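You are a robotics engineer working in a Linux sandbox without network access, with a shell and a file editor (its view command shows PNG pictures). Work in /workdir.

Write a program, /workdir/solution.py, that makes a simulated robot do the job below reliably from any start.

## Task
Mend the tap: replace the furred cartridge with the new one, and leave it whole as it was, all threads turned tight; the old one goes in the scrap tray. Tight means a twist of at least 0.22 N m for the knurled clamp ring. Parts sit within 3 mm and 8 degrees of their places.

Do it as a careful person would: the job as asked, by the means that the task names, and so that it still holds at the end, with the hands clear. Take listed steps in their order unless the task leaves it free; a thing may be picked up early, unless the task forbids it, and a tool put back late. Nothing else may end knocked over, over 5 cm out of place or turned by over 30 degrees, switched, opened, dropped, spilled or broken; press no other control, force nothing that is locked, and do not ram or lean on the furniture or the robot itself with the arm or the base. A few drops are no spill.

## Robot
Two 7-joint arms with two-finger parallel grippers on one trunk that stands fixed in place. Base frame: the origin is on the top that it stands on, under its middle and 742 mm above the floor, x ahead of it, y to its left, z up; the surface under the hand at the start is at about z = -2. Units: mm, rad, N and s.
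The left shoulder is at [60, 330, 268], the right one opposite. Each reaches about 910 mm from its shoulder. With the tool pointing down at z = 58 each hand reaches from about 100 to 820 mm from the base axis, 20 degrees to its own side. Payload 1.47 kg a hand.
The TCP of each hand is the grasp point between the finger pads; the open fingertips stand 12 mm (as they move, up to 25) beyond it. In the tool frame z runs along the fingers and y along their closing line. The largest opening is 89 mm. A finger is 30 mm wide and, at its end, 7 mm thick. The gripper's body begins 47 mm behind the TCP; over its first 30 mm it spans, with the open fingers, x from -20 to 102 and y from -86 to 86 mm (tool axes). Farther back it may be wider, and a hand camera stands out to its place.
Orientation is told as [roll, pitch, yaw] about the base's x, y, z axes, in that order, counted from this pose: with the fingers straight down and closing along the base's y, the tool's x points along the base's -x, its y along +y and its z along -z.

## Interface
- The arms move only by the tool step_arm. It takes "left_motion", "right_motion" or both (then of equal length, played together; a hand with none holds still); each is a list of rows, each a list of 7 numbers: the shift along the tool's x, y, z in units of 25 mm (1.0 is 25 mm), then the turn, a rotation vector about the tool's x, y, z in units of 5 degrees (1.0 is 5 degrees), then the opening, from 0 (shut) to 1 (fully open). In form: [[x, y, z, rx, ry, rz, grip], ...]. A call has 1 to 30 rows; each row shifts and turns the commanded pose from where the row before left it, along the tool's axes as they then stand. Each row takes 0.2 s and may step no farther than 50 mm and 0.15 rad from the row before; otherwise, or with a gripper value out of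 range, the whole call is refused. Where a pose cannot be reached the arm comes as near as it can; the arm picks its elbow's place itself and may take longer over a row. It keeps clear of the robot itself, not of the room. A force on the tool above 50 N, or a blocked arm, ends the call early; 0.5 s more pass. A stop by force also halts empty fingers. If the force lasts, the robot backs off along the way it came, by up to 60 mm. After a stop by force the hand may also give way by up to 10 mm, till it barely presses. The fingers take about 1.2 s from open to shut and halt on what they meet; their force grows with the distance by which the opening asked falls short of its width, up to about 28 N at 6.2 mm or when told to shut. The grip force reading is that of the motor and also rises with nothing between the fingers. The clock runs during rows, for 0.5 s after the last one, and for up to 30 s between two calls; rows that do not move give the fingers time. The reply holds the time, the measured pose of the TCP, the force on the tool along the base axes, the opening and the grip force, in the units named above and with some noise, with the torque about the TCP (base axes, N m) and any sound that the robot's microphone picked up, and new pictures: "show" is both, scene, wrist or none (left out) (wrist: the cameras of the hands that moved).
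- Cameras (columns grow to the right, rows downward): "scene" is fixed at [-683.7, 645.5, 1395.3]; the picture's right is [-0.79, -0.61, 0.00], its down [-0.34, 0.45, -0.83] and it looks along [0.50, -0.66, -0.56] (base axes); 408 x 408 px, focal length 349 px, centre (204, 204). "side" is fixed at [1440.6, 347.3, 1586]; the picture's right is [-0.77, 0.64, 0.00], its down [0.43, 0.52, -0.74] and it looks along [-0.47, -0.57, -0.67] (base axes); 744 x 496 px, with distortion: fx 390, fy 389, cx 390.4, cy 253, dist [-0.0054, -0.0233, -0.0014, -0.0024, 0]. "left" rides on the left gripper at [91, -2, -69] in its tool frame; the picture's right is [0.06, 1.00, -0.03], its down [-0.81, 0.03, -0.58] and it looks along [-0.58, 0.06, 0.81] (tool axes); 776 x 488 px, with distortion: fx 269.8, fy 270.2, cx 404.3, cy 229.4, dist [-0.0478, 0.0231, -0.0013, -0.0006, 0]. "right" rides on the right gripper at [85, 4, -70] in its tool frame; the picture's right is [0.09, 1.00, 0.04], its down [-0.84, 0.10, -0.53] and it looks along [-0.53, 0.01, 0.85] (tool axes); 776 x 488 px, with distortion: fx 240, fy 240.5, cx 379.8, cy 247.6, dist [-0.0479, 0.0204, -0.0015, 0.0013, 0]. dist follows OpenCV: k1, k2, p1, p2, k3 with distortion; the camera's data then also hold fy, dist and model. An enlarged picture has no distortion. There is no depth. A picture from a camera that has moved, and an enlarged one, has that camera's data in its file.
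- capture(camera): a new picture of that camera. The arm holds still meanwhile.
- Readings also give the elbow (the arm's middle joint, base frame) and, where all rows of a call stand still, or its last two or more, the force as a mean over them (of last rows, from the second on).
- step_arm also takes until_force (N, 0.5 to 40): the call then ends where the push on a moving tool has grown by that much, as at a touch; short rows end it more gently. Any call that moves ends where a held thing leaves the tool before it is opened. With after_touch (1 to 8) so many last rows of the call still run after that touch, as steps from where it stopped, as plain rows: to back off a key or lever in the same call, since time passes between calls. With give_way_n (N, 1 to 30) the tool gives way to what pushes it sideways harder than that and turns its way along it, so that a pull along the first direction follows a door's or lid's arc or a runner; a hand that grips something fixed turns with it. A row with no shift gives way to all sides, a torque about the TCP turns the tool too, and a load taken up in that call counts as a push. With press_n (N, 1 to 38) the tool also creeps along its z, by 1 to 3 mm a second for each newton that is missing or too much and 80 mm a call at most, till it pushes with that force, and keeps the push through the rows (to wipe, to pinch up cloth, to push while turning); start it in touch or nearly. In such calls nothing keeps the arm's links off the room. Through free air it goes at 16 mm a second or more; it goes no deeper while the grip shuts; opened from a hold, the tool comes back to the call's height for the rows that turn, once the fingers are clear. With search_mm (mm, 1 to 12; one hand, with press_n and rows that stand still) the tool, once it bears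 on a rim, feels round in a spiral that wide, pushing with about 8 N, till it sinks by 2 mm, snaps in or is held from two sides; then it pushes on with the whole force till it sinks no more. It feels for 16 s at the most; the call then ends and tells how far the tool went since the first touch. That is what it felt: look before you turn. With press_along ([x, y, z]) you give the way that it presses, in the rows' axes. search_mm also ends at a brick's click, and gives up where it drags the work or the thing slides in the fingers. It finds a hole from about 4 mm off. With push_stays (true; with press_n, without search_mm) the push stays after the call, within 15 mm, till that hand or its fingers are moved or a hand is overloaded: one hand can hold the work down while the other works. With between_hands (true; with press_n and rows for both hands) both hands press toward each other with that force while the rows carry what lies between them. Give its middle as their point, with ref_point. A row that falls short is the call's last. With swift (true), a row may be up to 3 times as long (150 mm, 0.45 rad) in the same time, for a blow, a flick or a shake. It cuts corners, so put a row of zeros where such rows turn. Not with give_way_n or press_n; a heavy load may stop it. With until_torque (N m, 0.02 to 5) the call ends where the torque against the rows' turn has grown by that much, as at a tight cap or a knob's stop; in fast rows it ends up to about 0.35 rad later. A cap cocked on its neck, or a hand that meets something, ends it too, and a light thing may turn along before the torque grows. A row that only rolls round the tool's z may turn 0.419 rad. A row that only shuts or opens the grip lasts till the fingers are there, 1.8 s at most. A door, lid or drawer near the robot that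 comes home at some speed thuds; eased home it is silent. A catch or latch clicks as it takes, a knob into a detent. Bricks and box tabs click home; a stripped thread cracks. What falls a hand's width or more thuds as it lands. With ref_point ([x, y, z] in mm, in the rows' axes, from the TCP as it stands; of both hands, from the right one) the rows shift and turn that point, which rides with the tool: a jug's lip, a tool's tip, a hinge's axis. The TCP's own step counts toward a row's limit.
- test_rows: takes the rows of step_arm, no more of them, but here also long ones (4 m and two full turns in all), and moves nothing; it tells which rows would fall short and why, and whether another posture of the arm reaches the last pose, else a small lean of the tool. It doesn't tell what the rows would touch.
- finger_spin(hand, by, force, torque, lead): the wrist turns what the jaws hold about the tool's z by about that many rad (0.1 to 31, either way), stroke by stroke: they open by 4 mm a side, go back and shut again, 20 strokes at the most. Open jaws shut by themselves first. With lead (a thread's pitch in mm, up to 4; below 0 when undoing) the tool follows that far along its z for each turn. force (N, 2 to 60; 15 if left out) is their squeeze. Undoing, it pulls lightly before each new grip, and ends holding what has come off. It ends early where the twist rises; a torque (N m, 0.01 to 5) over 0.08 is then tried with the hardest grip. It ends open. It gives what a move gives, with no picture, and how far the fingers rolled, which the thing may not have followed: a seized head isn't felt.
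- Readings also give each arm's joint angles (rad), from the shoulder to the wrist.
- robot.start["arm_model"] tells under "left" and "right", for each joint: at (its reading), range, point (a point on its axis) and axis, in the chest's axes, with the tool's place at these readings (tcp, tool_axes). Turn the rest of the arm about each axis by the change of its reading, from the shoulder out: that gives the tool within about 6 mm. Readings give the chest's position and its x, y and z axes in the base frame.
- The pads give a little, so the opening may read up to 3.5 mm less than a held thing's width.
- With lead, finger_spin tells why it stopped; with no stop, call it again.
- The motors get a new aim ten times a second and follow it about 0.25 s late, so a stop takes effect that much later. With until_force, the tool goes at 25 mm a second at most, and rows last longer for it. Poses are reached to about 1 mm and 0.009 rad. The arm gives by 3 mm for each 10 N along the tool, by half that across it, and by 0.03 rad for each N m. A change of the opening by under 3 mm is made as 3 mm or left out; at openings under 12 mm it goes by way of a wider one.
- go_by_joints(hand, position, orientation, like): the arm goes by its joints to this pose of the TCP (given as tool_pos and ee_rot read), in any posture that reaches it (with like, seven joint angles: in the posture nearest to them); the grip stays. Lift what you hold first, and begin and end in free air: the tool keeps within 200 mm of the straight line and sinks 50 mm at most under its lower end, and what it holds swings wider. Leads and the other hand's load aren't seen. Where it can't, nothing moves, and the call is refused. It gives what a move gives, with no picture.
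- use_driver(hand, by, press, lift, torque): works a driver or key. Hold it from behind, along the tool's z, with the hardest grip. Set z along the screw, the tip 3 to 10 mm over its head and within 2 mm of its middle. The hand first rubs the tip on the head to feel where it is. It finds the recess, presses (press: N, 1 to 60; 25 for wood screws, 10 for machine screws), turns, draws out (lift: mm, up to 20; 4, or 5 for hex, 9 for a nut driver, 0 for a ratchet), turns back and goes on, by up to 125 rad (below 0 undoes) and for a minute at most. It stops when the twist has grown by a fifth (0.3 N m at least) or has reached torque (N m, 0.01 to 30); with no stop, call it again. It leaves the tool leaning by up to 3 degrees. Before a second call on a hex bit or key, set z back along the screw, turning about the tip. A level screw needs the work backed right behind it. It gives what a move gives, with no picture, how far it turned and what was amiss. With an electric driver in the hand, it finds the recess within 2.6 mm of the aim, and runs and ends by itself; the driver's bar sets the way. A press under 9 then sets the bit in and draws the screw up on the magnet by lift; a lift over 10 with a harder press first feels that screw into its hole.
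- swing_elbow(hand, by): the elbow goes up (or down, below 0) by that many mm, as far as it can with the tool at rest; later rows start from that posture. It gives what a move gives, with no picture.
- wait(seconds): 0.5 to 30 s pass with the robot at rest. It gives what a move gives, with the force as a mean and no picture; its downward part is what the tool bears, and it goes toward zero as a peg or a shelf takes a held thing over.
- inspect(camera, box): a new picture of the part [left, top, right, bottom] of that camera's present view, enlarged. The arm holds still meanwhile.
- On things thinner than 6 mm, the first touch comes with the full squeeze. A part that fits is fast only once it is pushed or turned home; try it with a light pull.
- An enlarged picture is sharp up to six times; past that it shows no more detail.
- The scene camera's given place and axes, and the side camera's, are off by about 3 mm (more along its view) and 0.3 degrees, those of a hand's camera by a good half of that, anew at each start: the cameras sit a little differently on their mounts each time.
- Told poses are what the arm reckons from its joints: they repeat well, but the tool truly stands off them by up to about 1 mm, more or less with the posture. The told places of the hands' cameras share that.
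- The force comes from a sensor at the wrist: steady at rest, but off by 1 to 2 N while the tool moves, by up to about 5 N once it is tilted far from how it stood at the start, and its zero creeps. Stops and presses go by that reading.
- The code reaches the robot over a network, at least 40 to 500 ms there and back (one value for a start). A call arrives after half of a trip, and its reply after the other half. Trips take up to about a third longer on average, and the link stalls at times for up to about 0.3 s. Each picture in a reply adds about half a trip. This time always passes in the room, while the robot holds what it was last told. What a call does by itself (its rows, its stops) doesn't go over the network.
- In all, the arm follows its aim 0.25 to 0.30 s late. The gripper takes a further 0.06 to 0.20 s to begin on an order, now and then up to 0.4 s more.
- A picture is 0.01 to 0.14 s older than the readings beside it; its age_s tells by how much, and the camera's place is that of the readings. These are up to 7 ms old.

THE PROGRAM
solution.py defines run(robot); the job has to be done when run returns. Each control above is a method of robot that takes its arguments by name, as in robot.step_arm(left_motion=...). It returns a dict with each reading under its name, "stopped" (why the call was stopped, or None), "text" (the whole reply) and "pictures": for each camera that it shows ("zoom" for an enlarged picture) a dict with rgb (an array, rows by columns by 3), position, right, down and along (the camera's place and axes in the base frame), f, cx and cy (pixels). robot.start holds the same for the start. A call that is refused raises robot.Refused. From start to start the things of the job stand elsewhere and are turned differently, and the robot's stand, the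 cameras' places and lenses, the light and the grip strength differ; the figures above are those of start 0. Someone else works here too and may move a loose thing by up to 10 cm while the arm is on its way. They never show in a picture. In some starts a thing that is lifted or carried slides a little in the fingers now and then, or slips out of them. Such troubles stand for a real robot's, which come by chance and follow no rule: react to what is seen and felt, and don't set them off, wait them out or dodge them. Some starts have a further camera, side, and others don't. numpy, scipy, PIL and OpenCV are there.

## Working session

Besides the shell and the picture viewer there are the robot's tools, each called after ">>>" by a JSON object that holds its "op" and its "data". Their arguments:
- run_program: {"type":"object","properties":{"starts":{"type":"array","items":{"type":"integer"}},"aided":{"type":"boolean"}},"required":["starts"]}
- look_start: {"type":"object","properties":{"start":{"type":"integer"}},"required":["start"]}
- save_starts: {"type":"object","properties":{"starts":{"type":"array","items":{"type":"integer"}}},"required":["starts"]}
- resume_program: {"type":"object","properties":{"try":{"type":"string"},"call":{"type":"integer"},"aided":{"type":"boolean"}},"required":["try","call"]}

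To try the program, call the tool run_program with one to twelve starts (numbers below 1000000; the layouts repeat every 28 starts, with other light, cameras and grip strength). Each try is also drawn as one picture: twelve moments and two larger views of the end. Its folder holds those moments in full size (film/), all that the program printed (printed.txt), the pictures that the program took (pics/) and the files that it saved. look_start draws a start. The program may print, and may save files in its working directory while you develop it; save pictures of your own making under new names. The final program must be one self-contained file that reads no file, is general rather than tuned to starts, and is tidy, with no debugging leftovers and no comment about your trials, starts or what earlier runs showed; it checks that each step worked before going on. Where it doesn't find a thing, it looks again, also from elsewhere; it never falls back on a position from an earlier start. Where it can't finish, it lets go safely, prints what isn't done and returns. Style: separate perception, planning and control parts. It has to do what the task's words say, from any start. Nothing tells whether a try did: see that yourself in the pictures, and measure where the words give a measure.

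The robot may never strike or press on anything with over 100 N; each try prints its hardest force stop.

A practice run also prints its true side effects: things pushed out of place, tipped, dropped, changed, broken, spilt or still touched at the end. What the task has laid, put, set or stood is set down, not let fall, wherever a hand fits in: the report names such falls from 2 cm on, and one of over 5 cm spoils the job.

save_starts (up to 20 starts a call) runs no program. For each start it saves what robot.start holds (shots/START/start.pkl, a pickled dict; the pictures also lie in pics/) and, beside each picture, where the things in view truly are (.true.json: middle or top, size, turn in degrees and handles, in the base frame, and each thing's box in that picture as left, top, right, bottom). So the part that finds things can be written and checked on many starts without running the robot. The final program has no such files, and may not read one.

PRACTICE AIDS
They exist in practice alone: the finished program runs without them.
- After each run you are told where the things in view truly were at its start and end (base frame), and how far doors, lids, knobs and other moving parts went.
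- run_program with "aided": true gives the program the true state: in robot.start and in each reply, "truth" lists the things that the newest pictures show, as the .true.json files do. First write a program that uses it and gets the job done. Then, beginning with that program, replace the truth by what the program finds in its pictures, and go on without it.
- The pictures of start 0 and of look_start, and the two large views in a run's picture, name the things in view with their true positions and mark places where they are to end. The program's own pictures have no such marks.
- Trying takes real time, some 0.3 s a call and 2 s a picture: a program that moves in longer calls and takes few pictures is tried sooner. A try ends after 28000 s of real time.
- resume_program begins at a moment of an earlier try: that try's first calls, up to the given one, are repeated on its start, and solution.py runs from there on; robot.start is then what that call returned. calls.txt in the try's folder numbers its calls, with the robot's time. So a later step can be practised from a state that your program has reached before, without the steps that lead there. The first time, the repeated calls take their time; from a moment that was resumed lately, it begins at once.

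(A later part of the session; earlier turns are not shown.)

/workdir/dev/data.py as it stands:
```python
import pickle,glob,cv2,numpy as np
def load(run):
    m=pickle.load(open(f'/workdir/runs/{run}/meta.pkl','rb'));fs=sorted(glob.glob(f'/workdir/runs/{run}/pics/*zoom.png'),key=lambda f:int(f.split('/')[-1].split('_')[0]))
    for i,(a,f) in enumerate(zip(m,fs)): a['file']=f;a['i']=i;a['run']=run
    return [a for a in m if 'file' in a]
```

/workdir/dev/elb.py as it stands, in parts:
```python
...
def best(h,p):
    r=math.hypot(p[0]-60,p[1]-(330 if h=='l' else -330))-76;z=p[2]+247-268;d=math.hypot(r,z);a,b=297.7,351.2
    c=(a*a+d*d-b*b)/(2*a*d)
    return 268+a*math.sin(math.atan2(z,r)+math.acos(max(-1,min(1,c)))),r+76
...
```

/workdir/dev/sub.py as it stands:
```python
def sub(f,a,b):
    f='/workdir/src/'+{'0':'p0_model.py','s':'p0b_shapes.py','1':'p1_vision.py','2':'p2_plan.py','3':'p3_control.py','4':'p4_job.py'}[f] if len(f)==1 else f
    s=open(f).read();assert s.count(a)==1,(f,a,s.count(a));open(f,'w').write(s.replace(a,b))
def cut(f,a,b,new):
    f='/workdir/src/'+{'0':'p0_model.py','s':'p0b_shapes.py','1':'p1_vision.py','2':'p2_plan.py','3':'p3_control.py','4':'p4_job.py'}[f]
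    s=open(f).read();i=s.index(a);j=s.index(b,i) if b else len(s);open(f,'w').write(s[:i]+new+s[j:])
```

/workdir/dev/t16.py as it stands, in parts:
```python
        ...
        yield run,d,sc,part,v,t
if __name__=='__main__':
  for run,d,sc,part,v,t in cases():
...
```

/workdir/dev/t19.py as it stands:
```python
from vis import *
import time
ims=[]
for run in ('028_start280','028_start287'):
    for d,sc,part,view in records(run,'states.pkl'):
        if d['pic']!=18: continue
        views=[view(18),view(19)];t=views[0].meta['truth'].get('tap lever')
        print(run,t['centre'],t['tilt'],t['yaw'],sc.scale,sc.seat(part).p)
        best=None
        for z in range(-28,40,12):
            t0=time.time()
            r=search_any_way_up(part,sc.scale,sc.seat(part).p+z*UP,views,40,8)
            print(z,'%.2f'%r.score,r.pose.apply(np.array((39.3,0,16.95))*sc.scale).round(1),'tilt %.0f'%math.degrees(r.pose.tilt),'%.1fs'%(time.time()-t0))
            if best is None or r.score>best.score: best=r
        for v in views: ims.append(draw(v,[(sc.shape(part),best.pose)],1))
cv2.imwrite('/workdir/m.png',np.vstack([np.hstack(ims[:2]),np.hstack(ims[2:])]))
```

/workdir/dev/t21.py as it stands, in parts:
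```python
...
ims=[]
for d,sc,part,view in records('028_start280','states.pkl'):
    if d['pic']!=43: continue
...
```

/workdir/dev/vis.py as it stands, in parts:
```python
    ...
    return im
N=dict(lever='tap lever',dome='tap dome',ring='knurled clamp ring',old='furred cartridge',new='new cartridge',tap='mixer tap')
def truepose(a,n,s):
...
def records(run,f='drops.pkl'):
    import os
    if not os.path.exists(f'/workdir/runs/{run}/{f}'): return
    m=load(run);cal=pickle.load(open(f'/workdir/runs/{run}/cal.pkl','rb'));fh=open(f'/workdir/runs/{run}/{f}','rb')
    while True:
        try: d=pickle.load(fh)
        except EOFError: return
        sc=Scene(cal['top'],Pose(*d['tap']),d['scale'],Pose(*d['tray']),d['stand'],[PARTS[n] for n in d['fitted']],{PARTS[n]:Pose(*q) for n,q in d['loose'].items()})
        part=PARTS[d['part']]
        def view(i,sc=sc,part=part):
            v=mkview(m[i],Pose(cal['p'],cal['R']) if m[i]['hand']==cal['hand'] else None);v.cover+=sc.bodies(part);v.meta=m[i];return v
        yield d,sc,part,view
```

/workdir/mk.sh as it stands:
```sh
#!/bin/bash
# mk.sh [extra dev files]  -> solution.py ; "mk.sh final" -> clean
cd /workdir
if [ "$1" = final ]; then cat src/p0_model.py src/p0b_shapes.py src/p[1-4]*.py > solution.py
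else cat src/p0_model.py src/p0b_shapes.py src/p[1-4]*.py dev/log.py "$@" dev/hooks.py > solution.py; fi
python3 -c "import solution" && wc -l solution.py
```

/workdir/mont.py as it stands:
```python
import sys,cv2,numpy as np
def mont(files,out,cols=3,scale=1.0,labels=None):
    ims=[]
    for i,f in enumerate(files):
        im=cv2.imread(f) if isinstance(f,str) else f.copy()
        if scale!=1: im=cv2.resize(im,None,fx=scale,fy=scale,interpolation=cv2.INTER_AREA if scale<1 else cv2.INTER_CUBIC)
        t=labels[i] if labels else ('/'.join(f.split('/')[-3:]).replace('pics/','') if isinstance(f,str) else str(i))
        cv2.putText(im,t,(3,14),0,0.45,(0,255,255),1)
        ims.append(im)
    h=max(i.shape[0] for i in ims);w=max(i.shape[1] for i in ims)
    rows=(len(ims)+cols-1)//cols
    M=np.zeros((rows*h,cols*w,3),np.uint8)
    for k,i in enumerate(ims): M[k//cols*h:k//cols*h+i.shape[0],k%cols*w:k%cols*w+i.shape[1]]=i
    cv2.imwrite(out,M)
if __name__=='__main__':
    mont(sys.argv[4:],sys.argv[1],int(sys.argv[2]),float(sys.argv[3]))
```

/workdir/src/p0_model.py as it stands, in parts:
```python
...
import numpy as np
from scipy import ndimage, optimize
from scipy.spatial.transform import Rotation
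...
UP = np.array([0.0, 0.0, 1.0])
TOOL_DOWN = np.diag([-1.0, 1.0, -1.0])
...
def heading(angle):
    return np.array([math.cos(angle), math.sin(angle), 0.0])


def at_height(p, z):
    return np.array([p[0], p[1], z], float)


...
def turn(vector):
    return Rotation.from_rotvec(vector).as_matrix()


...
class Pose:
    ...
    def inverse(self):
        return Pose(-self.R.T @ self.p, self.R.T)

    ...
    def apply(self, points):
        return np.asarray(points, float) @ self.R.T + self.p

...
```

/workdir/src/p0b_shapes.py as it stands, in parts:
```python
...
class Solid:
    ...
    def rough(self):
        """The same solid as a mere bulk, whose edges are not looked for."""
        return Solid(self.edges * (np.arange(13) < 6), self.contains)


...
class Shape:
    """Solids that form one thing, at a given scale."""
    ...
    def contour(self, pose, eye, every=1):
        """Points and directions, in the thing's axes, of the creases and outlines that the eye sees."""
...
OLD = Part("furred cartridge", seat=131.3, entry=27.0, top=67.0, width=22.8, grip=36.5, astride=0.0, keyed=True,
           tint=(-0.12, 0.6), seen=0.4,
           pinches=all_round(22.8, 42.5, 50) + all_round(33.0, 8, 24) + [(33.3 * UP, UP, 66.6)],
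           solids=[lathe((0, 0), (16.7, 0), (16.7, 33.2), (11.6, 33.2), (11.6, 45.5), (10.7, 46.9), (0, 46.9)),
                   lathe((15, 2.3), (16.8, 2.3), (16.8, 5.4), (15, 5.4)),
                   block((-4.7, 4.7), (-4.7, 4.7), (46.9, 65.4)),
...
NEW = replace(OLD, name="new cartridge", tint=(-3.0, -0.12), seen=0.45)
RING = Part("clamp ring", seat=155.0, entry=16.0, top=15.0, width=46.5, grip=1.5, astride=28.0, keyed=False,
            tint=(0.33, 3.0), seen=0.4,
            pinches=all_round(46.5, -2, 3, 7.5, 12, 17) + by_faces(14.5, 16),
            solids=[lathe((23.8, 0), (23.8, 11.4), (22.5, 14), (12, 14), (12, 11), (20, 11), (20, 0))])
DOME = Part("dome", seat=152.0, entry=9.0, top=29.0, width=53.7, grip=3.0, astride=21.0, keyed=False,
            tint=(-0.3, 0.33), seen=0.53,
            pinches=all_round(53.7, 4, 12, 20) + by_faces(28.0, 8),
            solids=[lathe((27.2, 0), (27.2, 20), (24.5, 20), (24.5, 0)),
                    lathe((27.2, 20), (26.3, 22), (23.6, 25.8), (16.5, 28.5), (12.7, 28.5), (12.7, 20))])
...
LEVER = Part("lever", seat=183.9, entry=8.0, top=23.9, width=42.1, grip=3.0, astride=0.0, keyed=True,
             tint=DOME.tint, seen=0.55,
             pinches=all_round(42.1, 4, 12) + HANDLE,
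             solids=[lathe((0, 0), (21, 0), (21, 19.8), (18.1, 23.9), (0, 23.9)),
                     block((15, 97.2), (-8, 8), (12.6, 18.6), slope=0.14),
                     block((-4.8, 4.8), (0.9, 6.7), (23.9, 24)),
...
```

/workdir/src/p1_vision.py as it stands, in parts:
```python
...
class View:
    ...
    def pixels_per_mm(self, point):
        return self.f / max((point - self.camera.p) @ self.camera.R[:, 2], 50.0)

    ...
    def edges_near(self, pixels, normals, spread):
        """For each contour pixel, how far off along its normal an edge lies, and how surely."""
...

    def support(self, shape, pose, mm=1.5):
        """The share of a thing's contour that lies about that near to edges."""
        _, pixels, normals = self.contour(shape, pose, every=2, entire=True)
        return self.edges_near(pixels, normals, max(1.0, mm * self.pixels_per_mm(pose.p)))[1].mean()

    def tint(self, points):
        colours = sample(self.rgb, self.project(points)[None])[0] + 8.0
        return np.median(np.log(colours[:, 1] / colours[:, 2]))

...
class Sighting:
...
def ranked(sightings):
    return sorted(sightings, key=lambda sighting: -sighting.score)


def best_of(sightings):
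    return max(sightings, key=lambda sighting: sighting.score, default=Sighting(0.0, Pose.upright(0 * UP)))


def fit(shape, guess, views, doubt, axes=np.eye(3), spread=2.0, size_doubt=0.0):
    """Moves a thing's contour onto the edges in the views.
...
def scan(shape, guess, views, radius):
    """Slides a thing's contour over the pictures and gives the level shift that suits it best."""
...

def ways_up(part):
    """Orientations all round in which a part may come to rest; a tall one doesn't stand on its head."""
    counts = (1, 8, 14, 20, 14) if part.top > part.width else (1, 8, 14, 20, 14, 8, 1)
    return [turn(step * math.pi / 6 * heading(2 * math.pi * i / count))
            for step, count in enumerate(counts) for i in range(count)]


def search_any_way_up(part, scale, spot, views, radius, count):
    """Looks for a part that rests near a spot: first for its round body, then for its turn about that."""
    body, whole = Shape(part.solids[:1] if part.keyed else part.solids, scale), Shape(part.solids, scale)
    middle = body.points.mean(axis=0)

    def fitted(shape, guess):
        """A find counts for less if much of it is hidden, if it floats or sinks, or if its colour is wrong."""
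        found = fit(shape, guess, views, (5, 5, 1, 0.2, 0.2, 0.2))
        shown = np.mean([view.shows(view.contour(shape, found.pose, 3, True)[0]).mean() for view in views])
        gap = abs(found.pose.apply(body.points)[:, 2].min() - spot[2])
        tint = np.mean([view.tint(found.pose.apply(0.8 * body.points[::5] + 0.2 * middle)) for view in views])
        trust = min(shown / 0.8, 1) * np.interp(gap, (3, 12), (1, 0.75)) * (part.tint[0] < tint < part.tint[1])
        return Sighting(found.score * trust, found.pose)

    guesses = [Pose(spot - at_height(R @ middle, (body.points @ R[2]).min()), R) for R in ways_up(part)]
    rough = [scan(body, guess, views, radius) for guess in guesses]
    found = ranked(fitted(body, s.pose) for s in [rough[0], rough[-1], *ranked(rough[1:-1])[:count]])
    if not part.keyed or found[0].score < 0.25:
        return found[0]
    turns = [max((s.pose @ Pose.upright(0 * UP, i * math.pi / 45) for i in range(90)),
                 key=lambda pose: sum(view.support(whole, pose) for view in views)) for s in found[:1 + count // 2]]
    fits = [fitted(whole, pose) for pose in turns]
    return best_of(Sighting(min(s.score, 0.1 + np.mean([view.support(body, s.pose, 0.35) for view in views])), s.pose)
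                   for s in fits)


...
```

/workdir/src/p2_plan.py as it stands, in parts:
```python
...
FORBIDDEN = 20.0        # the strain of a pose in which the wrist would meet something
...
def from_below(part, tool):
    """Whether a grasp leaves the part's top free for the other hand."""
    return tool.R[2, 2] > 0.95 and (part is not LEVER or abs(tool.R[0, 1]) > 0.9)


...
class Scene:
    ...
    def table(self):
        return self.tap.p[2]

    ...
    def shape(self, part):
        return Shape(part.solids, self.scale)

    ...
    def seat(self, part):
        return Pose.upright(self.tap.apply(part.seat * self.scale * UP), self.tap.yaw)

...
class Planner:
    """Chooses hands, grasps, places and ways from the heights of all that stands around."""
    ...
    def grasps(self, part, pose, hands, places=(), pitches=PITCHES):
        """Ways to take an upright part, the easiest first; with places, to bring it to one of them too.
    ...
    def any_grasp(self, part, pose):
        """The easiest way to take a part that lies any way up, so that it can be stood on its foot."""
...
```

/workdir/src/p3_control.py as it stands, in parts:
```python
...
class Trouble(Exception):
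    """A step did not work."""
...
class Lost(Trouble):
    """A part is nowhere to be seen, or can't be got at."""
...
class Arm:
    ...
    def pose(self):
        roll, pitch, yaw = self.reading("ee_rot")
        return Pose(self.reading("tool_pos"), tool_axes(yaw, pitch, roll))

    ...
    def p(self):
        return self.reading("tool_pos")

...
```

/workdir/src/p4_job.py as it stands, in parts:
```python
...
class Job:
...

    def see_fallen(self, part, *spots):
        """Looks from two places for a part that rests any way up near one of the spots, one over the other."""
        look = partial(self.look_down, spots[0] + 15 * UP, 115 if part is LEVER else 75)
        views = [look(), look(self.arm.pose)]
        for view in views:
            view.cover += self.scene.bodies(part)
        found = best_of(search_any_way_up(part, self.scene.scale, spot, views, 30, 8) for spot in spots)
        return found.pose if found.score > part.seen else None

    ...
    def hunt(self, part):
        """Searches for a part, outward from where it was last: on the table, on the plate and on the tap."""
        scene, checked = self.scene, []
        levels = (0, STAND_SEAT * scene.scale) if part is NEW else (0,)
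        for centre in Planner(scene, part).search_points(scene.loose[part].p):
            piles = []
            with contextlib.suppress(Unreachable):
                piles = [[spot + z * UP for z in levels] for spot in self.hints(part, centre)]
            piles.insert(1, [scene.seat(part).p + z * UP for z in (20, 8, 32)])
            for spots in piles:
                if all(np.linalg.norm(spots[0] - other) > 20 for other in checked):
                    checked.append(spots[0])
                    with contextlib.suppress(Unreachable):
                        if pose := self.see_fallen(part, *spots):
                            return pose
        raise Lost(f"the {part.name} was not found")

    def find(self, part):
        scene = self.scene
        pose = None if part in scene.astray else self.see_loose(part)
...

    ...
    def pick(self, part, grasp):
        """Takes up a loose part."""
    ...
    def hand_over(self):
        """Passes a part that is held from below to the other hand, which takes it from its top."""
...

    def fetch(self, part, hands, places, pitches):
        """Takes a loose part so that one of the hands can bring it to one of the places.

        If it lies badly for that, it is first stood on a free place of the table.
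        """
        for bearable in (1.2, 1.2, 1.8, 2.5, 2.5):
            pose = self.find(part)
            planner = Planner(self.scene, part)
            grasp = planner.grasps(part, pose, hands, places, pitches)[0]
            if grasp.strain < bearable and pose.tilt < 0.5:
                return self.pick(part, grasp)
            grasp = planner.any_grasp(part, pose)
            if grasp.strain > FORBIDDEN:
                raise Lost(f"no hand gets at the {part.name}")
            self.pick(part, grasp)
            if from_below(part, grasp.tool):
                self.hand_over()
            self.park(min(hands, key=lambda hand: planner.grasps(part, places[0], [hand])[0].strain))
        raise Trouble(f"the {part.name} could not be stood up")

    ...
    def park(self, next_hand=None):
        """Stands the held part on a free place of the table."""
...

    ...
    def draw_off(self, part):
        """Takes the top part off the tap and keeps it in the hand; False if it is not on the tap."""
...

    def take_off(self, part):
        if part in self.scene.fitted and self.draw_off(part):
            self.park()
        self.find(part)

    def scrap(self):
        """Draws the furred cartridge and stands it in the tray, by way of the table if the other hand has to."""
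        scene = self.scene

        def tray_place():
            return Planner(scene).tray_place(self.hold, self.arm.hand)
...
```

View /workdir/m.png

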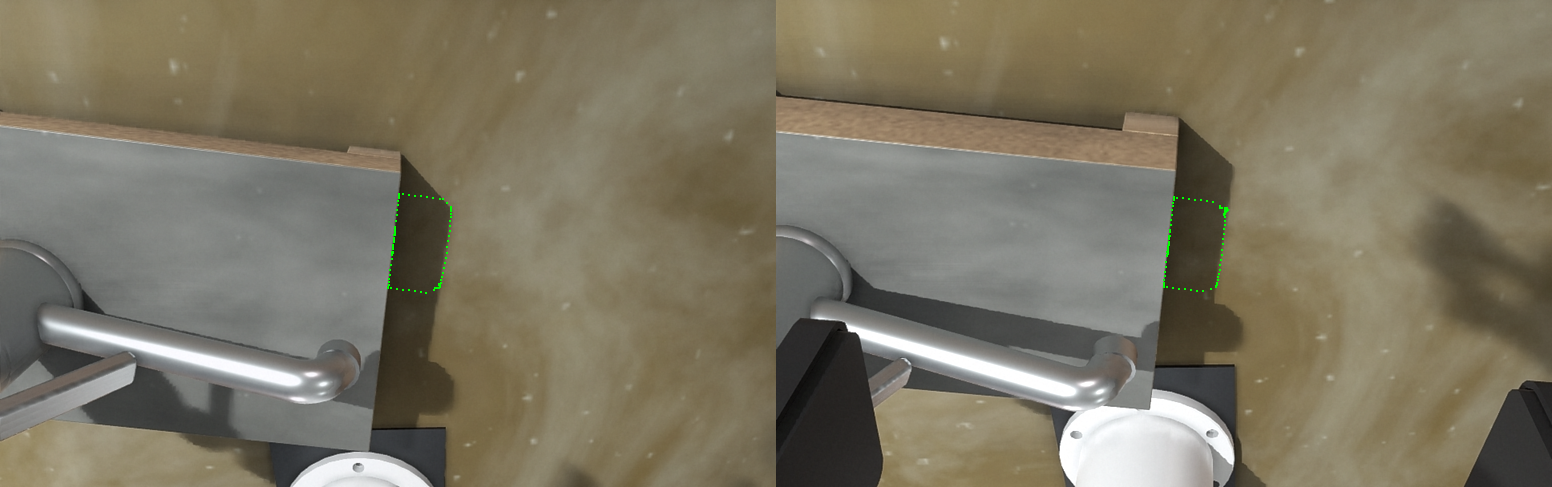

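```bash
cd /workdir && cp -r src src_v4 && python3 - <<'E'
import sys;sys.path.insert(0,'dev')
from sub import *
sub('1','''    found = ranked(fitted(body, s.pose) for s in [rough[0], rough[-1], *ranked(rough[1:-1])[:count]])
''','''    found = ranked(fitted(body, s.pose) for s in [rough[0], rough[-1], *ranked(rough[1:-1])[:count]])
    end_for_end = Pose(np.ptp(body.points[:, 2]) * UP, TOOL_DOWN)
    found = ranked(found + [fitted(body, s.pose @ end_for_end) for s in found[:count // 4]])
''')
E
cat > dev/t22.py <<'E'
from vis import *
import time,os,scipy.linalg as sl
from multiprocessing import Pool
cv2.setNumThreads(1)
NM={LEVER:'tap lever',DOME:'tap dome',RING:'knurled clamp ring',OLD:'furred cartridge',NEW:'new cartridge'}
C={LEVER:(39.3,0,16.95),DOME:(0,0,14.5),RING:(0,0,7.5)}
def lam(shape,pose,views):
    out=[]
    for v in views:
        _,px,n=v.contour(shape,pose,2,True)
        w=v.edges_near(px,n,max(1.0,0.5*v.pixels_per_mm(pose.p)))[1]
        out.append(sl.eigvalsh(n.T*w@n,n.T@n)[0]/max(w.mean(),1e-3))
    return np.mean(out)
def one(run):
    out=[]
    for d,sc,part,view in records(run,'states.pkl'):
        if not len(d['spot']): continue
        try: views=[view(d['pic']),view(d['pic']+1)]
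        except IndexError: continue
        if not all(v.meta['tag'].startswith('see_fallen') for v in views): continue
        t=views[0].meta['truth'].get(NM[part]) or views[1].meta['truth'].get(NM[part])
        r=best_of(search_any_way_up(part,sc.scale,s,views,30,8) for s in d['spot'])
        e=np.linalg.norm(r.pose.apply(np.array(C.get(part,(0,-1.35,33.65)))*sc.scale)-t['centre']) if t else 999
        out.append((run,d['pic'],part.name,r.score,e,math.degrees(r.pose.tilt),t['tilt'] if t else -1,lam(sc.shape(part),r.pose,views),r.pose.apply(sc.shape(part).points)[:,2].min()-sc.table))
    return out
if __name__=='__main__':
    runs=sorted(r for r in os.listdir('/workdir/runs') if r[:3] in ('023','025','026','027','028') and os.path.exists(f'/workdir/runs/{r}/states.pkl'))
    res=sum(Pool(2).map(one,runs,1),[])
    pickle.dump(res,open('/tmp/t22.pkl','wb'))
    for r in sorted(res,key=lambda r:(r[2],-r[3])):
        if r[3]>0.42 or r[4]<10: print(r[0][:3],r[0][9:],r[1],r[2][:6],'%.2f e%.0f t%.0f/%d lam %.2f z%.0f'%r[3:])
    print(len(res))
E
cd dev && time OMP_NUM_THREADS=1 python3 t22.py
```

```text
Still running in the background as job /tmp/bash_jobs.1000/534512bdf191 (pid 7909).
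```

```bash
cat /tmp/bash_jobs.1000/534512bdf191/stdout | awk '{printf "%s | ", $0; if (NR%2==0) print ""}'
```

```text
025 2 70 clamp  0.81 e1 t1/0 lam 0.98 z-1 | 026 16 49 clamp  0.78 e1 t1/0 lam 0.98 z-1 | 
025 2 58 clamp  0.78 e1 t0/0 lam 0.96 z-1 | 025 8 59 clamp  0.76 e1 t1/0 lam 0.97 z0 | 
027 13 41 clamp  0.74 e1 t1/0 lam 0.99 z-1 | 026 2 42 clamp  0.74 e1 t1/0 lam 0.96 z-1 | 
025 25 40 clamp  0.72 e999 t1/-1 lam 0.96 z-0 | 026 4 43 clamp  0.72 e1 t0/0 lam 0.97 z61 | 
025 10 65 clamp  0.72 e1 t0/0 lam 0.95 z-0 | 025 4 60 clamp  0.68 e1 t0/0 lam 0.95 z59 | 
026 22 26 clamp  0.54 e1 t176/180 lam 0.95 z-2 | 025 12 116 clamp  0.51 e2 t176/180 lam 0.97 z-2 | 
026 9 71 clamp  0.50 e2 t177/180 lam 0.98 z62 | 025 9 100 clamp  0.43 e1 t90/90 lam 0.97 z0 | 
025 9 86 clamp  0.43 e1 t90/90 lam 0.98 z0 | 025 9 104 clamp  0.43 e1 t90/90 lam 0.97 z-0 | 
025 9 96 clamp  0.43 e1 t90/90 lam 0.97 z-0 | 025 9 90 clamp  0.43 e1 t90/90 lam 0.99 z-0 | 
025 9 78 clamp  0.42 e1 t90/90 lam 0.97 z-1 | 025 9 82 clamp  0.42 e1 t90/90 lam 0.98 z-1 | 
023 23 46 dome 0.81 e1 t0/0 lam 0.97 z2 | 025 10 94 dome 0.76 e1 t0/0 lam 0.97 z-1 | 
026 2 54 dome 0.76 e1 t0/0 lam 0.95 z-1 | 026 12 60 dome 0.75 e1 t0/0 lam 0.96 z-1 | 
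027 22 18 dome 0.74 e1 t0/0 lam 0.97 z-1 | 026 16 61 dome 0.70 e1 t0/0 lam 0.95 z-2 | 
025 4 77 dome 0.70 e1 t1/0 lam 0.95 z60 | 025 10 24 dome 0.70 e1 t0/0 lam 0.93 z-1 | 
027 13 75 dome 0.69 e2 t0/0 lam 0.96 z-0 | 025 12 141 dome 0.69 e1 t0/0 lam 0.89 z1 | 
025 27 18 dome 0.69 e2 t180/180 lam 0.96 z-2 | 026 4 60 dome 0.69 e0 t0/0 lam 0.94 z-0 | 
025 25 18 dome 0.67 e999 t180/-1 lam 0.97 z-1 | 025 16 89 dome 0.66 e1 t0/0 lam 0.94 z-1 | 
027 13 18 dome 0.66 e2 t180/180 lam 0.96 z-1 | 028 289 26 dome 0.64 e1 t0/0 lam 0.96 z-1 | 
027 13 64 dome 0.64 e3 t0/0 lam 0.97 z-1 | 025 2 86 dome 0.63 e999 t180/-1 lam 0.94 z-2 | 
026 22 18 dome 0.60 e1 t0/0 lam 0.87 z-0 | 025 16 51 dome 0.58 e1 t180/180 lam 0.91 z0 | 
025 2 120 dome 0.51 e116 t90/90 lam 0.03 z2 | 025 2 136 dome 0.50 e91 t89/90 lam 0.04 z1 | 
025 2 100 dome 0.48 e266 t64/90 lam 0.06 z-1 | 025 2 154 dome 0.47 e90 t90/90 lam 0.05 z1 | 
025 2 126 dome 0.43 e252 t60/90 lam 0.08 z1 | 025 2 142 dome 0.43 e251 t60/90 lam 0.06 z1 | 
025 2 116 dome 0.43 e124 t90/90 lam 0.08 z56 | 025 2 108 dome 0.42 e251 t60/90 lam 0.07 z1 | 
025 3 26 furred 0.67 e3 t21/21 lam 0.95 z149 | 026 15 24 furred 0.66 e5 t91/90 lam 0.98 z-5 | 
025 9 34 furred 0.63 e4 t90/90 lam 0.96 z-4 | 025 9 46 furred 0.61 e4 t90/90 lam 0.98 z-4 | 
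025 9 24 furred 0.61 e4 t91/90 lam 0.93 z-4 | 025 8 37 furred 0.60 e3 t0/0 lam 0.98 z0 | 
025 8 32 furred 0.59 e4 t0/0 lam 0.96 z1 | 026 12 34 furred 0.59 e3 t91/90 lam 0.87 z2 | 
026 9 43 furred 0.59 e3 t1/0 lam 0.97 z3 | 026 9 37 furred 0.57 e3 t90/90 lam 0.94 z-1 | 
026 15 31 furred 0.56 e2 t1/0 lam 0.95 z1 | 025 4 41 furred 0.55 e1 t0/0 lam 0.96 z-1 | 
025 9 39 furred 0.55 e2 t92/90 lam 0.92 z-3 | 026 9 31 furred 0.55 e1 t90/90 lam 0.93 z1 | 
025 8 25 furred 0.55 e3 t92/90 lam 0.95 z0 | 025 4 32 furred 0.55 e1 t0/0 lam 0.95 z-1 | 
025 2 33 furred 0.52 e3 t7/8 lam 0.96 z149 | 026 9 24 furred 0.44 e6 t87/90 lam 0.87 z-4 | 
023 25 52 lever 0.78 e1 t175/175 lam 0.95 z-2 | 025 16 15 lever 0.77 e2 t19/18 lam 0.94 z0 | 
025 27 75 lever 0.77 e1 t0/0 lam 0.97 z-1 | 026 22 82 lever 0.76 e2 t175/175 lam 0.95 z-2 | 
023 19 54 lever 0.75 e1 t18/18 lam 0.94 z-1 | 025 25 68 lever 0.74 e1 t175/175 lam 0.90 z-1 | 
028 300 53 lever 0.74 e1 t1/0 lam 0.92 z0 | 026 15 79 lever 0.74 e2 t174/175 lam 0.87 z1 | 
025 25 74 lever 0.73 e2 t1/0 lam 0.95 z1 | 026 12 19 lever 0.72 e1 t19/18 lam 0.93 z-0 | 
028 293 53 lever 0.70 e1 t0/0 lam 0.93 z-2 | 025 27 80 lever 0.70 e1 t89/90 lam 0.78 z-1 | 
026 15 67 lever 0.70 e1 t90/90 lam 0.84 z1 | 026 16 15 lever 0.69 e2 t174/175 lam 0.93 z-1 | 
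028 280 43 lever 0.68 e217 t88/71 lam 0.07 z-12 | 027 27 53 lever 0.68 e2 t18/18 lam 0.93 z-0 | 
026 16 73 lever 0.63 e2 t90/90 lam 0.74 z-2 | 025 8 15 lever 0.62 e5 t178/175 lam 0.96 z-5 | 
025 27 86 lever 0.62 e3 t176/175 lam 0.80 z-2 | 026 16 79 lever 0.58 e5 t89/90 lam 0.78 z2 | 
028 287 57 lever 0.54 e225 t114/74 lam 0.36 z-78 | 028 287 78 lever 0.53 e843 t85/74 lam 0.03 z-78 | 
025 12 183 lever 0.52 e326 t90/90 lam 0.34 z-21 | 025 12 76 lever 0.51 e399 t63/90 lam 0.14 z-32 | 
028 287 222 lever 0.50 e510 t93/74 lam 0.43 z-71 | 025 12 229 lever 0.50 e402 t81/90 lam 0.06 z-53 | 
028 287 170 lever 0.48 e287 t66/74 lam 0.51 z-61 | 028 280 30 lever 0.47 e241 t65/71 lam 0.03 z-22 | 
025 12 210 lever 0.46 e426 t67/90 lam 0.38 z-52 | 025 12 226 lever 0.45 e319 t105/90 lam 0.36 z-14 | 
025 12 45 lever 0.45 e66 t92/90 lam 0.12 z-73 | 028 298 37 new ca 0.74 e2 t0/0 lam 0.95 z14 | 
026 16 33 new ca 0.72 e3 t90/90 lam 0.97 z-2 | 028 289 59 new ca 0.71 e1 t0/0 lam 0.97 z-0 | 
028 289 72 new ca 0.70 e1 t0/0 lam 0.95 z-0 | 026 12 41 new ca 0.70 e1 t0/0 lam 0.93 z1 | 
025 12 94 new ca 0.69 e3 t92/90 lam 0.96 z-3 | 025 16 32 new ca 0.68 e0 t0/0 lam 0.96 z-1 | 
025 9 62 new ca 0.68 e2 t0/0 lam 0.97 z-1 | 025 10 43 new ca 0.67 e3 t91/90 lam 0.93 z-4 | 
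025 10 49 new ca 0.65 e2 t91/90 lam 0.95 z-3 | 025 10 38 new ca 0.65 e1 t0/0 lam 0.95 z0 | 
027 22 37 new ca 0.64 e2 t0/0 lam 0.95 z2 | 025 27 39 new ca 0.61 e3 t90/90 lam 0.95 z-5 | 
026 22 51 new ca 0.60 e3 t1/0 lam 0.96 z3 | 026 9 55 new ca 0.58 e3 t90/90 lam 0.95 z-2 | 
025 12 100 new ca 0.56 e2 t90/90 lam 0.95 z-0 | 025 27 33 new ca 0.55 e5 t90/90 lam 0.80 z-6 | 
026 22 38 new ca 0.49 e7 t134/134 lam 0.91 z-5 | 372 | 
```

```bash
cd /workdir && python3 - <<'E'
import sys;sys.path.insert(0,'dev')
from sub import *
sub('0','from scipy import ndimage, optimize','from scipy import linalg, ndimage, optimize')
cut('1','    def support(self','    def tint(','''    def on_edges(self, shape, pose, mm):
        """The normals along a thing's contour, and how surely each of them lies about that near to an edge."""
        _, pixels, normals = self.contour(shape, pose, every=2, entire=True)
        return normals, self.edges_near(pixels, normals, max(1.0, mm * self.pixels_per_mm(pose.p)))[1]

    def support(self, shape, pose, mm=1.5):
        return self.on_edges(shape, pose, mm)[1].mean()

    def evenness(self, shape, pose):
        """1 if a thing's contour finds edges in all directions alike, 0 if it finds only parallel ones."""
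        normals, weight = self.on_edges(shape, pose, 0.5)
        return linalg.eigvalsh(normals.T * weight @ normals, normals.T @ normals)[0] / max(weight.mean(), 1e-3)

''')
sub('1','''        """A find counts for less if much of it is hidden, if it floats or sinks, or if its colour is wrong."""''',
'''        """A find counts for less if it is much hidden, floats or sinks, has a wrong colour or is mere lines."""''')
sub('1','''        return Sighting(found.score * trust, found.pose)''','''        trust *= min(0.3 + np.mean([view.evenness(shape, found.pose) for view in views]), 1)
        return Sighting(found.score * trust, found.pose)''')
sub('4','''[scene.seat(part).p + z * UP for z in (20, 8, 32)]''','''[scene.seat(part).p + z * UP for z in range(-22, 40, 6)]''')
sub('4','''        look = partial(self.look_down, spots[0] + 15 * UP, 115 if part is LEVER else 75)''','''        look = partial(self.look_down, np.mean(spots, axis=0) + 15 * UP, 115 if part is LEVER else 75)''')
sub('4','spot, views, 30, 8)','spot, views, 36, 8)')
sub('4','''            grasp = planner.any_grasp(part, pose)
            if grasp.strain > FORBIDDEN:
                raise Lost(f"no hand gets at the {part.name}")
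            self.pick(part, grasp)
            if from_below(part, grasp.tool):
                self.hand_over()
            self.park(min(hands, key=lambda hand: planner.grasps(part, places[0], [hand])[0].strain))
''','''            self.stand_up(part, min(hands, key=lambda hand: planner.grasps(part, places[0], [hand])[0].strain))
''')
sub('4','''    def fetch(self''','''    def stand_up(self, part, next_hand):
        """Takes a loose part however it lies and stands it on a free place of the table."""
        grasp = Planner(self.scene, part).any_grasp(part, self.scene.loose[part])
        if grasp.strain > FORBIDDEN:
            raise Lost(f"no hand gets at the {part.name}")
        self.pick(part, grasp)
        if from_below(part, grasp.tool):
            self.hand_over()
        self.park(next_hand)

    def fetch(self''')
sub('4','''        """Takes a loose part so that one of the hands can bring it to one of the places.

        If it lies badly for that, it is first stood on a free place of the table.
        """''','''        """Takes a loose part so that one of the hands can bring it to one of the places; stands it up if need be."""''')
sub('4','''    def take_off(self, part):
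        if part in self.scene.fitted and self.draw_off(part):
            self.park()
        self.find(part)
''','''    def take_off(self, part):
        """Brings a part from the tap to the table, also if it has come to lean on the tap."""
        if part in self.scene.fitted and self.draw_off(part):
            self.park()
        for _ in range(3):
            if self.find(part).p[2] < self.scene.seat(NEW).p[2] - 20:
                return
            self.stand_up(part, self.fitter)
        raise Trouble(f"the {part.name} still lies on the tap")
''')
E
sed -i 's/range(-28,40,12)/range(-22,40,6)/; s/views,40,8/views,36,8/' dev/t19.py
cat >> dev/t19.py <<'E'
E
python3 - <<'E'
s=open('/workdir/dev/t19.py').read()
s=s.replace("        for v in views: ims","        g=Planner(sc,part).any_grasp(part,best.pose);T=best.pose@g.tool;print('grasp',g.hand,g.strain,g.width,g.room,(sc.tap.inverse()@T).p.round(1),(sc.tap.inverse()@T).R.round(2).tolist(),'pitch',math.degrees(math.pi-g.tool.tilt))\n        for v in views: ims")
open('/workdir/dev/t19.py','w').write(s)
E
cd dev && python3 t19.py
```

```text
028_start280 [258.0, -203.0, 166.0] 71 -92.0 1.0072142345300095 [ 267.79618587 -163.03616927  181.56860017]
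-22 0.28 [ 266.5 -196.3  157.8] tilt 149 3.0s
-16 0.25 [ 264.8 -188.5  150.6] tilt 121 2.6s
-10 0.27 [ 248.1 -176.3  159.6] tilt 120 2.7s
-4 0.69 [ 257.6 -204.1  165.3] tilt 71 2.6s
2 0.23 [ 260.9 -209.8  196.4] tilt 34 2.7s
8 0.24 [ 262.7 -212.9  202.1] tilt 29 2.7s
14 0.25 [ 262.7 -212.9  202.4] tilt 30 2.7s
20 0.23 [ 263.  -213.7  204.3] tilt 177 2.7s
26 0.21 [ 263.5 -215.8  212.6] tilt 163 2.7s
32 0.23 [ 269.8 -201.3  202.5] tilt 122 2.7s
38 0.24 [ 305.3 -205.9  225.1] tilt 123 0.9s
grasp right 0.6463412341449817 42.4037192737134 22.0 [ 31.2  -4.7 219.7] [[-0.77, 0.44, -0.46], [0.48, 0.88, 0.03], [0.42, -0.2, -0.89]] pitch 45.02192614449375
028_start287 [229.0, -177.0, 175.0] 74 -4.0 1.0616770220553973 [ 196.83365368 -175.65373477  192.86747756]
-22 0.20 [ 193.4 -202.3  168.6] tilt 147 2.7s
-16 0.20 [ 165.1 -186.3  197.5] tilt 140 2.7s
-10 0.23 [ 229.9 -177.4  174.2] tilt 111 2.6s
-4 0.66 [ 229.  -177.2  173.5] tilt 74 2.6s
2 0.58 [ 229.  -177.1  173.7] tilt 74 2.6s
8 0.21 [ 249.2 -187.4  201. ] tilt 170 2.6s
14 0.24 [ 211.4 -199.3  254.5] tilt 117 0.9s
20 0.19 [ 190.1 -200.9  229.6] tilt 169 2.6s
26 0.22 [ 207.3 -153.3  205.7] tilt 113 0.9s
32 0.24 [ 202.6 -195.5  213.1] tilt 90 0.9s
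38 0.42 [ 176.5 -233.3  216.6] tilt 90 2.5s
grasp right 0.6666308095437565 44.696602628532226 22.0 [ 23.8   0.4 229.7] [[0.88, 0.0, -0.48], [0.0, -1.0, -0.0], [-0.48, -0.0, -0.88]] pitch 45.0
```

```bash
cd /workdir && cat > dev/t23.py <<'E'
from vis import *
for run in ('028_start280','028_start287'):
    for d,sc,part,view in records(run,'states.pkl'):
        if d['pic']!=18: continue
        views=[view(18),view(19)]
        good=search_any_way_up(part,sc.scale,sc.seat(part).p-4*UP,views,36,8).pose
        body=Shape(part.solids[:1],sc.scale);middle=body.points.mean(axis=0)
        print(run,'low',good.apply(body.points)[:,2].min()-sc.seat(part).p[2])
        for z in (-14,-11,-8,-5,-2,1,4):
            spot=sc.seat(part).p+z*UP
            guesses = [Pose(spot - at_height(R @ middle, (body.points @ R[2]).min()), R) for R in ways_up(part)]
            rough = ranked(scan(body, guess, views, 36) for guess in guesses)
            out=[]
            for s in rough[:10]:
                f=fit(body,s.pose,views,(5, 5, 1, 0.2, 0.2, 0.2));g=fit(body,s.pose,views,(5, 5, 4, 0.3, 0.3, 0.2),spread=3.0)
                def de(p): return '%d/%d'%(np.linalg.norm(p.apply(middle)-good.apply(middle)),math.degrees(math.acos(np.clip(p.R[:,2]@good.R[:,2],-1,1))))
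                out.append('%s>%s:%.0f,%s:%.0f'%(de(s.pose),de(f.pose),100*f.score,de(g.pose),100*g.score))
            print(z,*out[:8])
E
cd dev && python3 t23.py
```

```text
028_start280 low -5.111393239817289
-14 23/168>21/169:29,20/167:32 14/92>15/92:24,16/95:26 13/65>12/69:23,13/70:22 29/70>27/69:26,26/70:25 14/99>14/101:19,11/98:20 16/87>17/95:34,18/95:30 14/80>12/77:28,11/84:27 9/11>7/8:31,2/1:49
-11 20/168>20/167:32,20/168:30 12/92>12/91:27,13/91:32 9/106>8/97:24,13/101:25 22/114>21/109:26,19/111:28 20/11>18/15:25,18/15:25 9/58>9/68:25,11/69:25 27/70>25/71:27,25/70:25 10/99>10/101:19,11/101:20
-8 20/168>19/166:32,19/167:32 9/92>12/91:30,13/91:32 17/130>16/133:23,18/133:23 18/65>17/67:26,17/67:27 20/114>19/110:29,18/111:30 9/157>9/158:19,4/167:31 12/87>12/87:24,12/87:24 17/94>16/91:22,16/90:24
-5 20/168>20/167:29,21/172:32 16/51>16/51:25,16/53:27 11/87>12/84:26,12/90:31 15/65>15/77:24,15/76:25 17/128>17/125:17,17/122:22 18/113>18/113:21,19/119:23 17/106>17/107:23,17/104:24 16/73>16/72:20,16/72:23
-2 17/51>19/53:25,18/53:21 16/121>15/109:27,15/113:26 3/168>3/172:41,2/178:41 14/65>16/72:22,16/71:24 12/87>12/86:24,12/90:33 17/128>17/121:22,17/120:24 19/113>18/122:23,21/118:26 13/41>13/52:22,14/45:17
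1 16/58>17/60:25,17/60:25 19/51>19/53:25,18/53:23 20/114>18/111:29,18/111:31 17/121>18/120:23,18/119:22 21/113>20/116:23,21/117:27 16/92>16/95:23,16/94:25 16/65>18/64:26,18/64:24 15/41>16/39:21,17/40:22
4 17/58>17/61:27,18/60:25 18/65>18/65:26,18/65:24 19/114>17/106:27,17/108:29 16/121>18/123:22,19/123:24 20/51>20/53:23,19/53:23 18/134>16/130:26,16/129:27 21/113>21/118:26,21/118:27 15/92>16/93:20,16/94:23
028_start287 low -5.758003756472505
-14 16/136>13/132:26,10/132:29 17/124>17/121:19,14/121:22 26/73>27/80:26,28/82:24 16/102>15/99:29,14/101:27 15/16>14/14:21,8/12:26 16/55>14/52:17,12/54:18 26/106>27/111:27,29/113:30 15/77>15/77:15,14/80:14
-11 14/124>14/120:21,11/121:26 13/136>11/132:28,10/130:30 10/96>9/100:20,4/102:29 12/102>11/96:22,11/111:22 13/55>10/52:21,9/52:24 4/20>3/20:27,1/21:28 12/77>9/83:18,5/86:22 24/73>24/69:21,25/81:25
-8 8/96>6/100:25,4/102:28 9/136>9/125:29,8/126:28 12/124>12/119:21,12/122:24 9/102>8/96:22,10/97:21 2/20>1/21:28,2/21:29 7/77>5/73:21,3/76:22 22/73>23/79:21,26/80:24 9/158>8/160:30,8/160:31
-5 5/96>5/102:26,4/103:29 9/124>10/120:29,11/123:26 6/102>5/97:21,9/98:21 6/136>6/126:30,6/124:28 5/83>4/80:24,5/79:24 2/16>0/1:45,0/0:57 5/62>3/66:30,3/67:29 3/95>4/95:23,3/94:25
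-2 5/96>4/102:29,4/102:29 9/124>9/120:20,11/120:26 3/102>2/95:21,4/94:22 3/95>3/94:26,3/94:25 3/83>0/79:26,1/73:30 3/117>2/118:33,2/118:34 5/16>2/10:31,0/0:56 3/53>2/69:31,2/68:30
1 5/96>4/104:29,4/103:29 6/77>3/72:21,3/69:22 7/55>7/49:18,5/55:21 8/124>8/121:21,10/120:22 2/102>0/95:24,5/112:22 7/106>5/113:30,4/111:30 5/103>4/106:21,4/106:21 4/53>3/70:30,2/67:29
4 8/96>4/103:28,4/103:29 9/55>9/49:19,5/54:20 8/77>6/70:20,3/71:21 4/106>3/112:27,3/115:32 9/124>9/121:21,8/122:23 11/43>10/41:21,8/43:20 5/102>5/105:24,3/98:22 8/95>5/94:21,3/94:25
```

```bash
cd /workdir && cat > dev/t24.py <<'E'
from vis import *
import time
def fib(n):
    return [turn(math.acos(1-2*i/(n-1))*heading(2.39996*i)) for i in range(n)]
for run in ('028_start280','028_start287'):
    for d,sc,part,view in records(run,'states.pkl'):
        if d['pic']!=18: continue
        views=[view(18),view(19)]
        good=search_any_way_up(part,sc.scale,sc.seat(part).p-4*UP,views,36,8).pose
        body=Shape(part.solids[:1],sc.scale);middle=body.points.mean(axis=0)
        print(run,'true scan',scan(body,good,views,36).score,'whole',scan(sc.shape(part),good,views,36).score)
        def de(p): return '%d/%d'%(np.linalg.norm(p.apply(middle)-good.apply(middle)),math.degrees(math.acos(np.clip(p.R[:,2]@good.R[:,2],-1,1))))
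        for z in (-11,-8,-5,-2,1,20):
            t0=time.time();spot=sc.seat(part).p+z*UP
            guesses = [Pose(spot - at_height(R @ middle, (body.points @ R[2]).min()), R) for R in fib(200)]
            rough = ranked(scan(body, guess, views, 36) for guess in guesses)
            print(z,'%.1fs'%(time.time()-t0),'top %.2f %.2f'%(rough[0].score,rough[10].score),*['#%d %s:%.2f'%(i,de(s.pose),s.score) for i,s in enumerate(rough) if abs(s.pose.R[:,2]@good.R[:,2])>0.96])
E
cd dev && python3 t24.py
```

```text
028_start280 true scan 0.6257320940494537 whole 0.761978805065155
-11 0.6s top 0.37 0.32 #0 5/4:0.37 #3 24/178:0.35 #5 20/164:0.34 #26 8/165:0.30 #37 9/164:0.29 #46 7/11:0.28 #54 23/167:0.28 #63 8/11:0.28
-8 0.5s top 0.42 0.34 #0 2/4:0.42 #4 3/11:0.36 #9 6/164:0.34 #11 23/178:0.34 #14 5/165:0.34 #15 17/164:0.33 #32 6/11:0.31 #45 5/167:0.30
-5 0.5s top 0.44 0.37 #0 3/165:0.44 #1 1/4:0.44 #2 2/178:0.41 #6 1/11:0.37 #7 19/164:0.37 #13 1/167:0.36 #39 5/164:0.34 #65 2/11:0.31
-2 0.4s top 0.45 0.38 #0 3/165:0.45 #1 2/178:0.44 #2 3/4:0.41 #6 3/11:0.39 #10 2/167:0.38 #19 18/164:0.37 #63 5/164:0.34 #116 3/11:0.30
1 0.4s top 0.49 0.38 #0 6/165:0.49 #1 5/178:0.44 #10 6/11:0.38 #17 4/167:0.37 #26 6/4:0.37 #31 20/164:0.36 #82 5/164:0.33 #133 5/11:0.29
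20 0.4s top 0.38 0.36 #50 27/164:0.31 #59 25/165:0.30 #67 25/11:0.30 #76 27/11:0.29 #88 28/4:0.29 #95 26/178:0.28 #118 26/167:0.28 #150 31/164:0.26
028_start287 true scan 0.5654124021530151 whole 0.7559181749820709
-11 0.3s top 0.48 0.42 #4 6/8:0.43 #8 7/9:0.43 #12 8/177:0.42 #16 5/11:0.41 #29 8/165:0.40 #30 6/11:0.40 #33 10/165:0.40 #36 9/167:0.40
-8 0.3s top 0.49 0.43 #4 4/9:0.45 #7 3/8:0.43 #9 6/177:0.43 #10 2/11:0.43 #15 6/165:0.42 #16 8/165:0.42 #23 6/167:0.41 #25 2/11:0.41
-5 0.3s top 0.48 0.44 #0 1/9:0.48 #5 3/165:0.44 #6 3/177:0.44 #9 1/8:0.44 #13 1/11:0.43 #18 5/165:0.43 #25 2/11:0.42 #36 5/167:0.40
-2 0.3s top 0.49 0.44 #0 3/9:0.49 #4 4/8:0.46 #9 3/177:0.44 #18 4/11:0.42 #21 5/11:0.42 #28 5/165:0.41 #30 3/165:0.41 #50 4/167:0.39
1 0.3s top 0.49 0.42 #0 5/9:0.49 #14 7/8:0.42 #20 5/177:0.41 #28 5/165:0.40 #37 8/11:0.39 #48 8/11:0.38 #57 6/167:0.37 #66 5/165:0.36
20 0.3s top 0.37 0.34 #15 24/9:0.33 #54 36/165:0.30 #62 33/11:0.30 #93 37/177:0.29 #137 33/11:0.27 #152 24/165:0.26 #155 31/8:0.25 #163 38/167:0.25
```

```bash
cd /workdir && python3 - <<'E'
import sys;sys.path.insert(0,'dev')
from sub import *
cut('1','def ways_up(part):','def search_any_way_up','''def ways_up(part):
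    """Orientations all round in which a part may come to rest; a tall one doesn't stand on its head."""
    golden_angle = math.pi * (3 - math.sqrt(5))
    return [turn(math.acos(rise) * heading(i * golden_angle)) for i, rise in enumerate(np.linspace(1, -1, 240))
            if rise > -0.75 or part.top < part.width]


''')
sub('4','range(-22, 40, 6)','range(-22, 40, 8)')
E
sed -i 's/range(-22,40,6)/range(-22,40,8)/' dev/t19.py; cd dev && python3 t19.py; cp /tmp/t22.pkl /tmp/t22_old.pkl; cd .. && ./mk.sh; (cd dev; OMP_NUM_THREADS=1 nohup python3 t22.py > /tmp/t22.txt 2>&1 &)
```

```text
028_start280 [258.0, -203.0, 166.0] 71 -92.0 1.0072142345300095 [ 267.79618587 -163.03616927  181.56860017]
-22 0.28 [ 266.1 -190.8  150.9] tilt 134 3.5s
-14 0.29 [ 260.5 -170.4  154.8] tilt 111 3.1s
-6 0.69 [ 257.6 -204.1  165.4] tilt 71 2.9s
2 0.62 [ 257.6 -204.1  165.4] tilt 71 2.8s
10 0.20 [ 267.5 -203.7  187.1] tilt 139 3.1s
18 0.25 [ 263.1 -213.7  204.5] tilt 177 3.2s
26 0.25 [ 259.  -179.6  194. ] tilt 109 3.0s
34 0.22 [ 272.2 -199.5  206.7] tilt 69 2.9s
grasp right 0.6468083151251043 42.4037192737134 22.0 [ 31.2  -4.6 219.8] [[-0.77, 0.44, -0.46], [0.48, 0.88, 0.03], [0.42, -0.2, -0.89]] pitch 45.02192614449375
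028_start287 [229.0, -177.0, 175.0] 74 -4.0 1.0616770220553973 [ 196.83365368 -175.65373477  192.86747756]
-22 0.19 [ 188.  -210.2  180.5] tilt 171 3.0s
-14 0.20 [ 165.3 -186.1  197.9] tilt 140 3.0s
-6 0.66 [ 229.  -177.2  173.5] tilt 74 2.8s
2 0.58 [ 229.  -177.2  173.6] tilt 74 3.0s
10 0.20 [ 250.5 -169.3  198.4] tilt 168 2.9s
18 0.21 [ 247.3 -153.6  238.2] tilt 23 1.2s
26 0.20 [ 215.  -204.3  245.2] tilt 155 1.2s
34 0.26 [ 168.2 -226.7  211.6] tilt 90 2.9s
grasp right 0.666946957749986 44.696602628532226 22.0 [ 23.9   0.4 229.8] [[0.88, 0.0, -0.48], [0.0, -1.0, -0.0], [-0.48, -0.0, -0.88]] pitch 45.0
1938 solution.py
```

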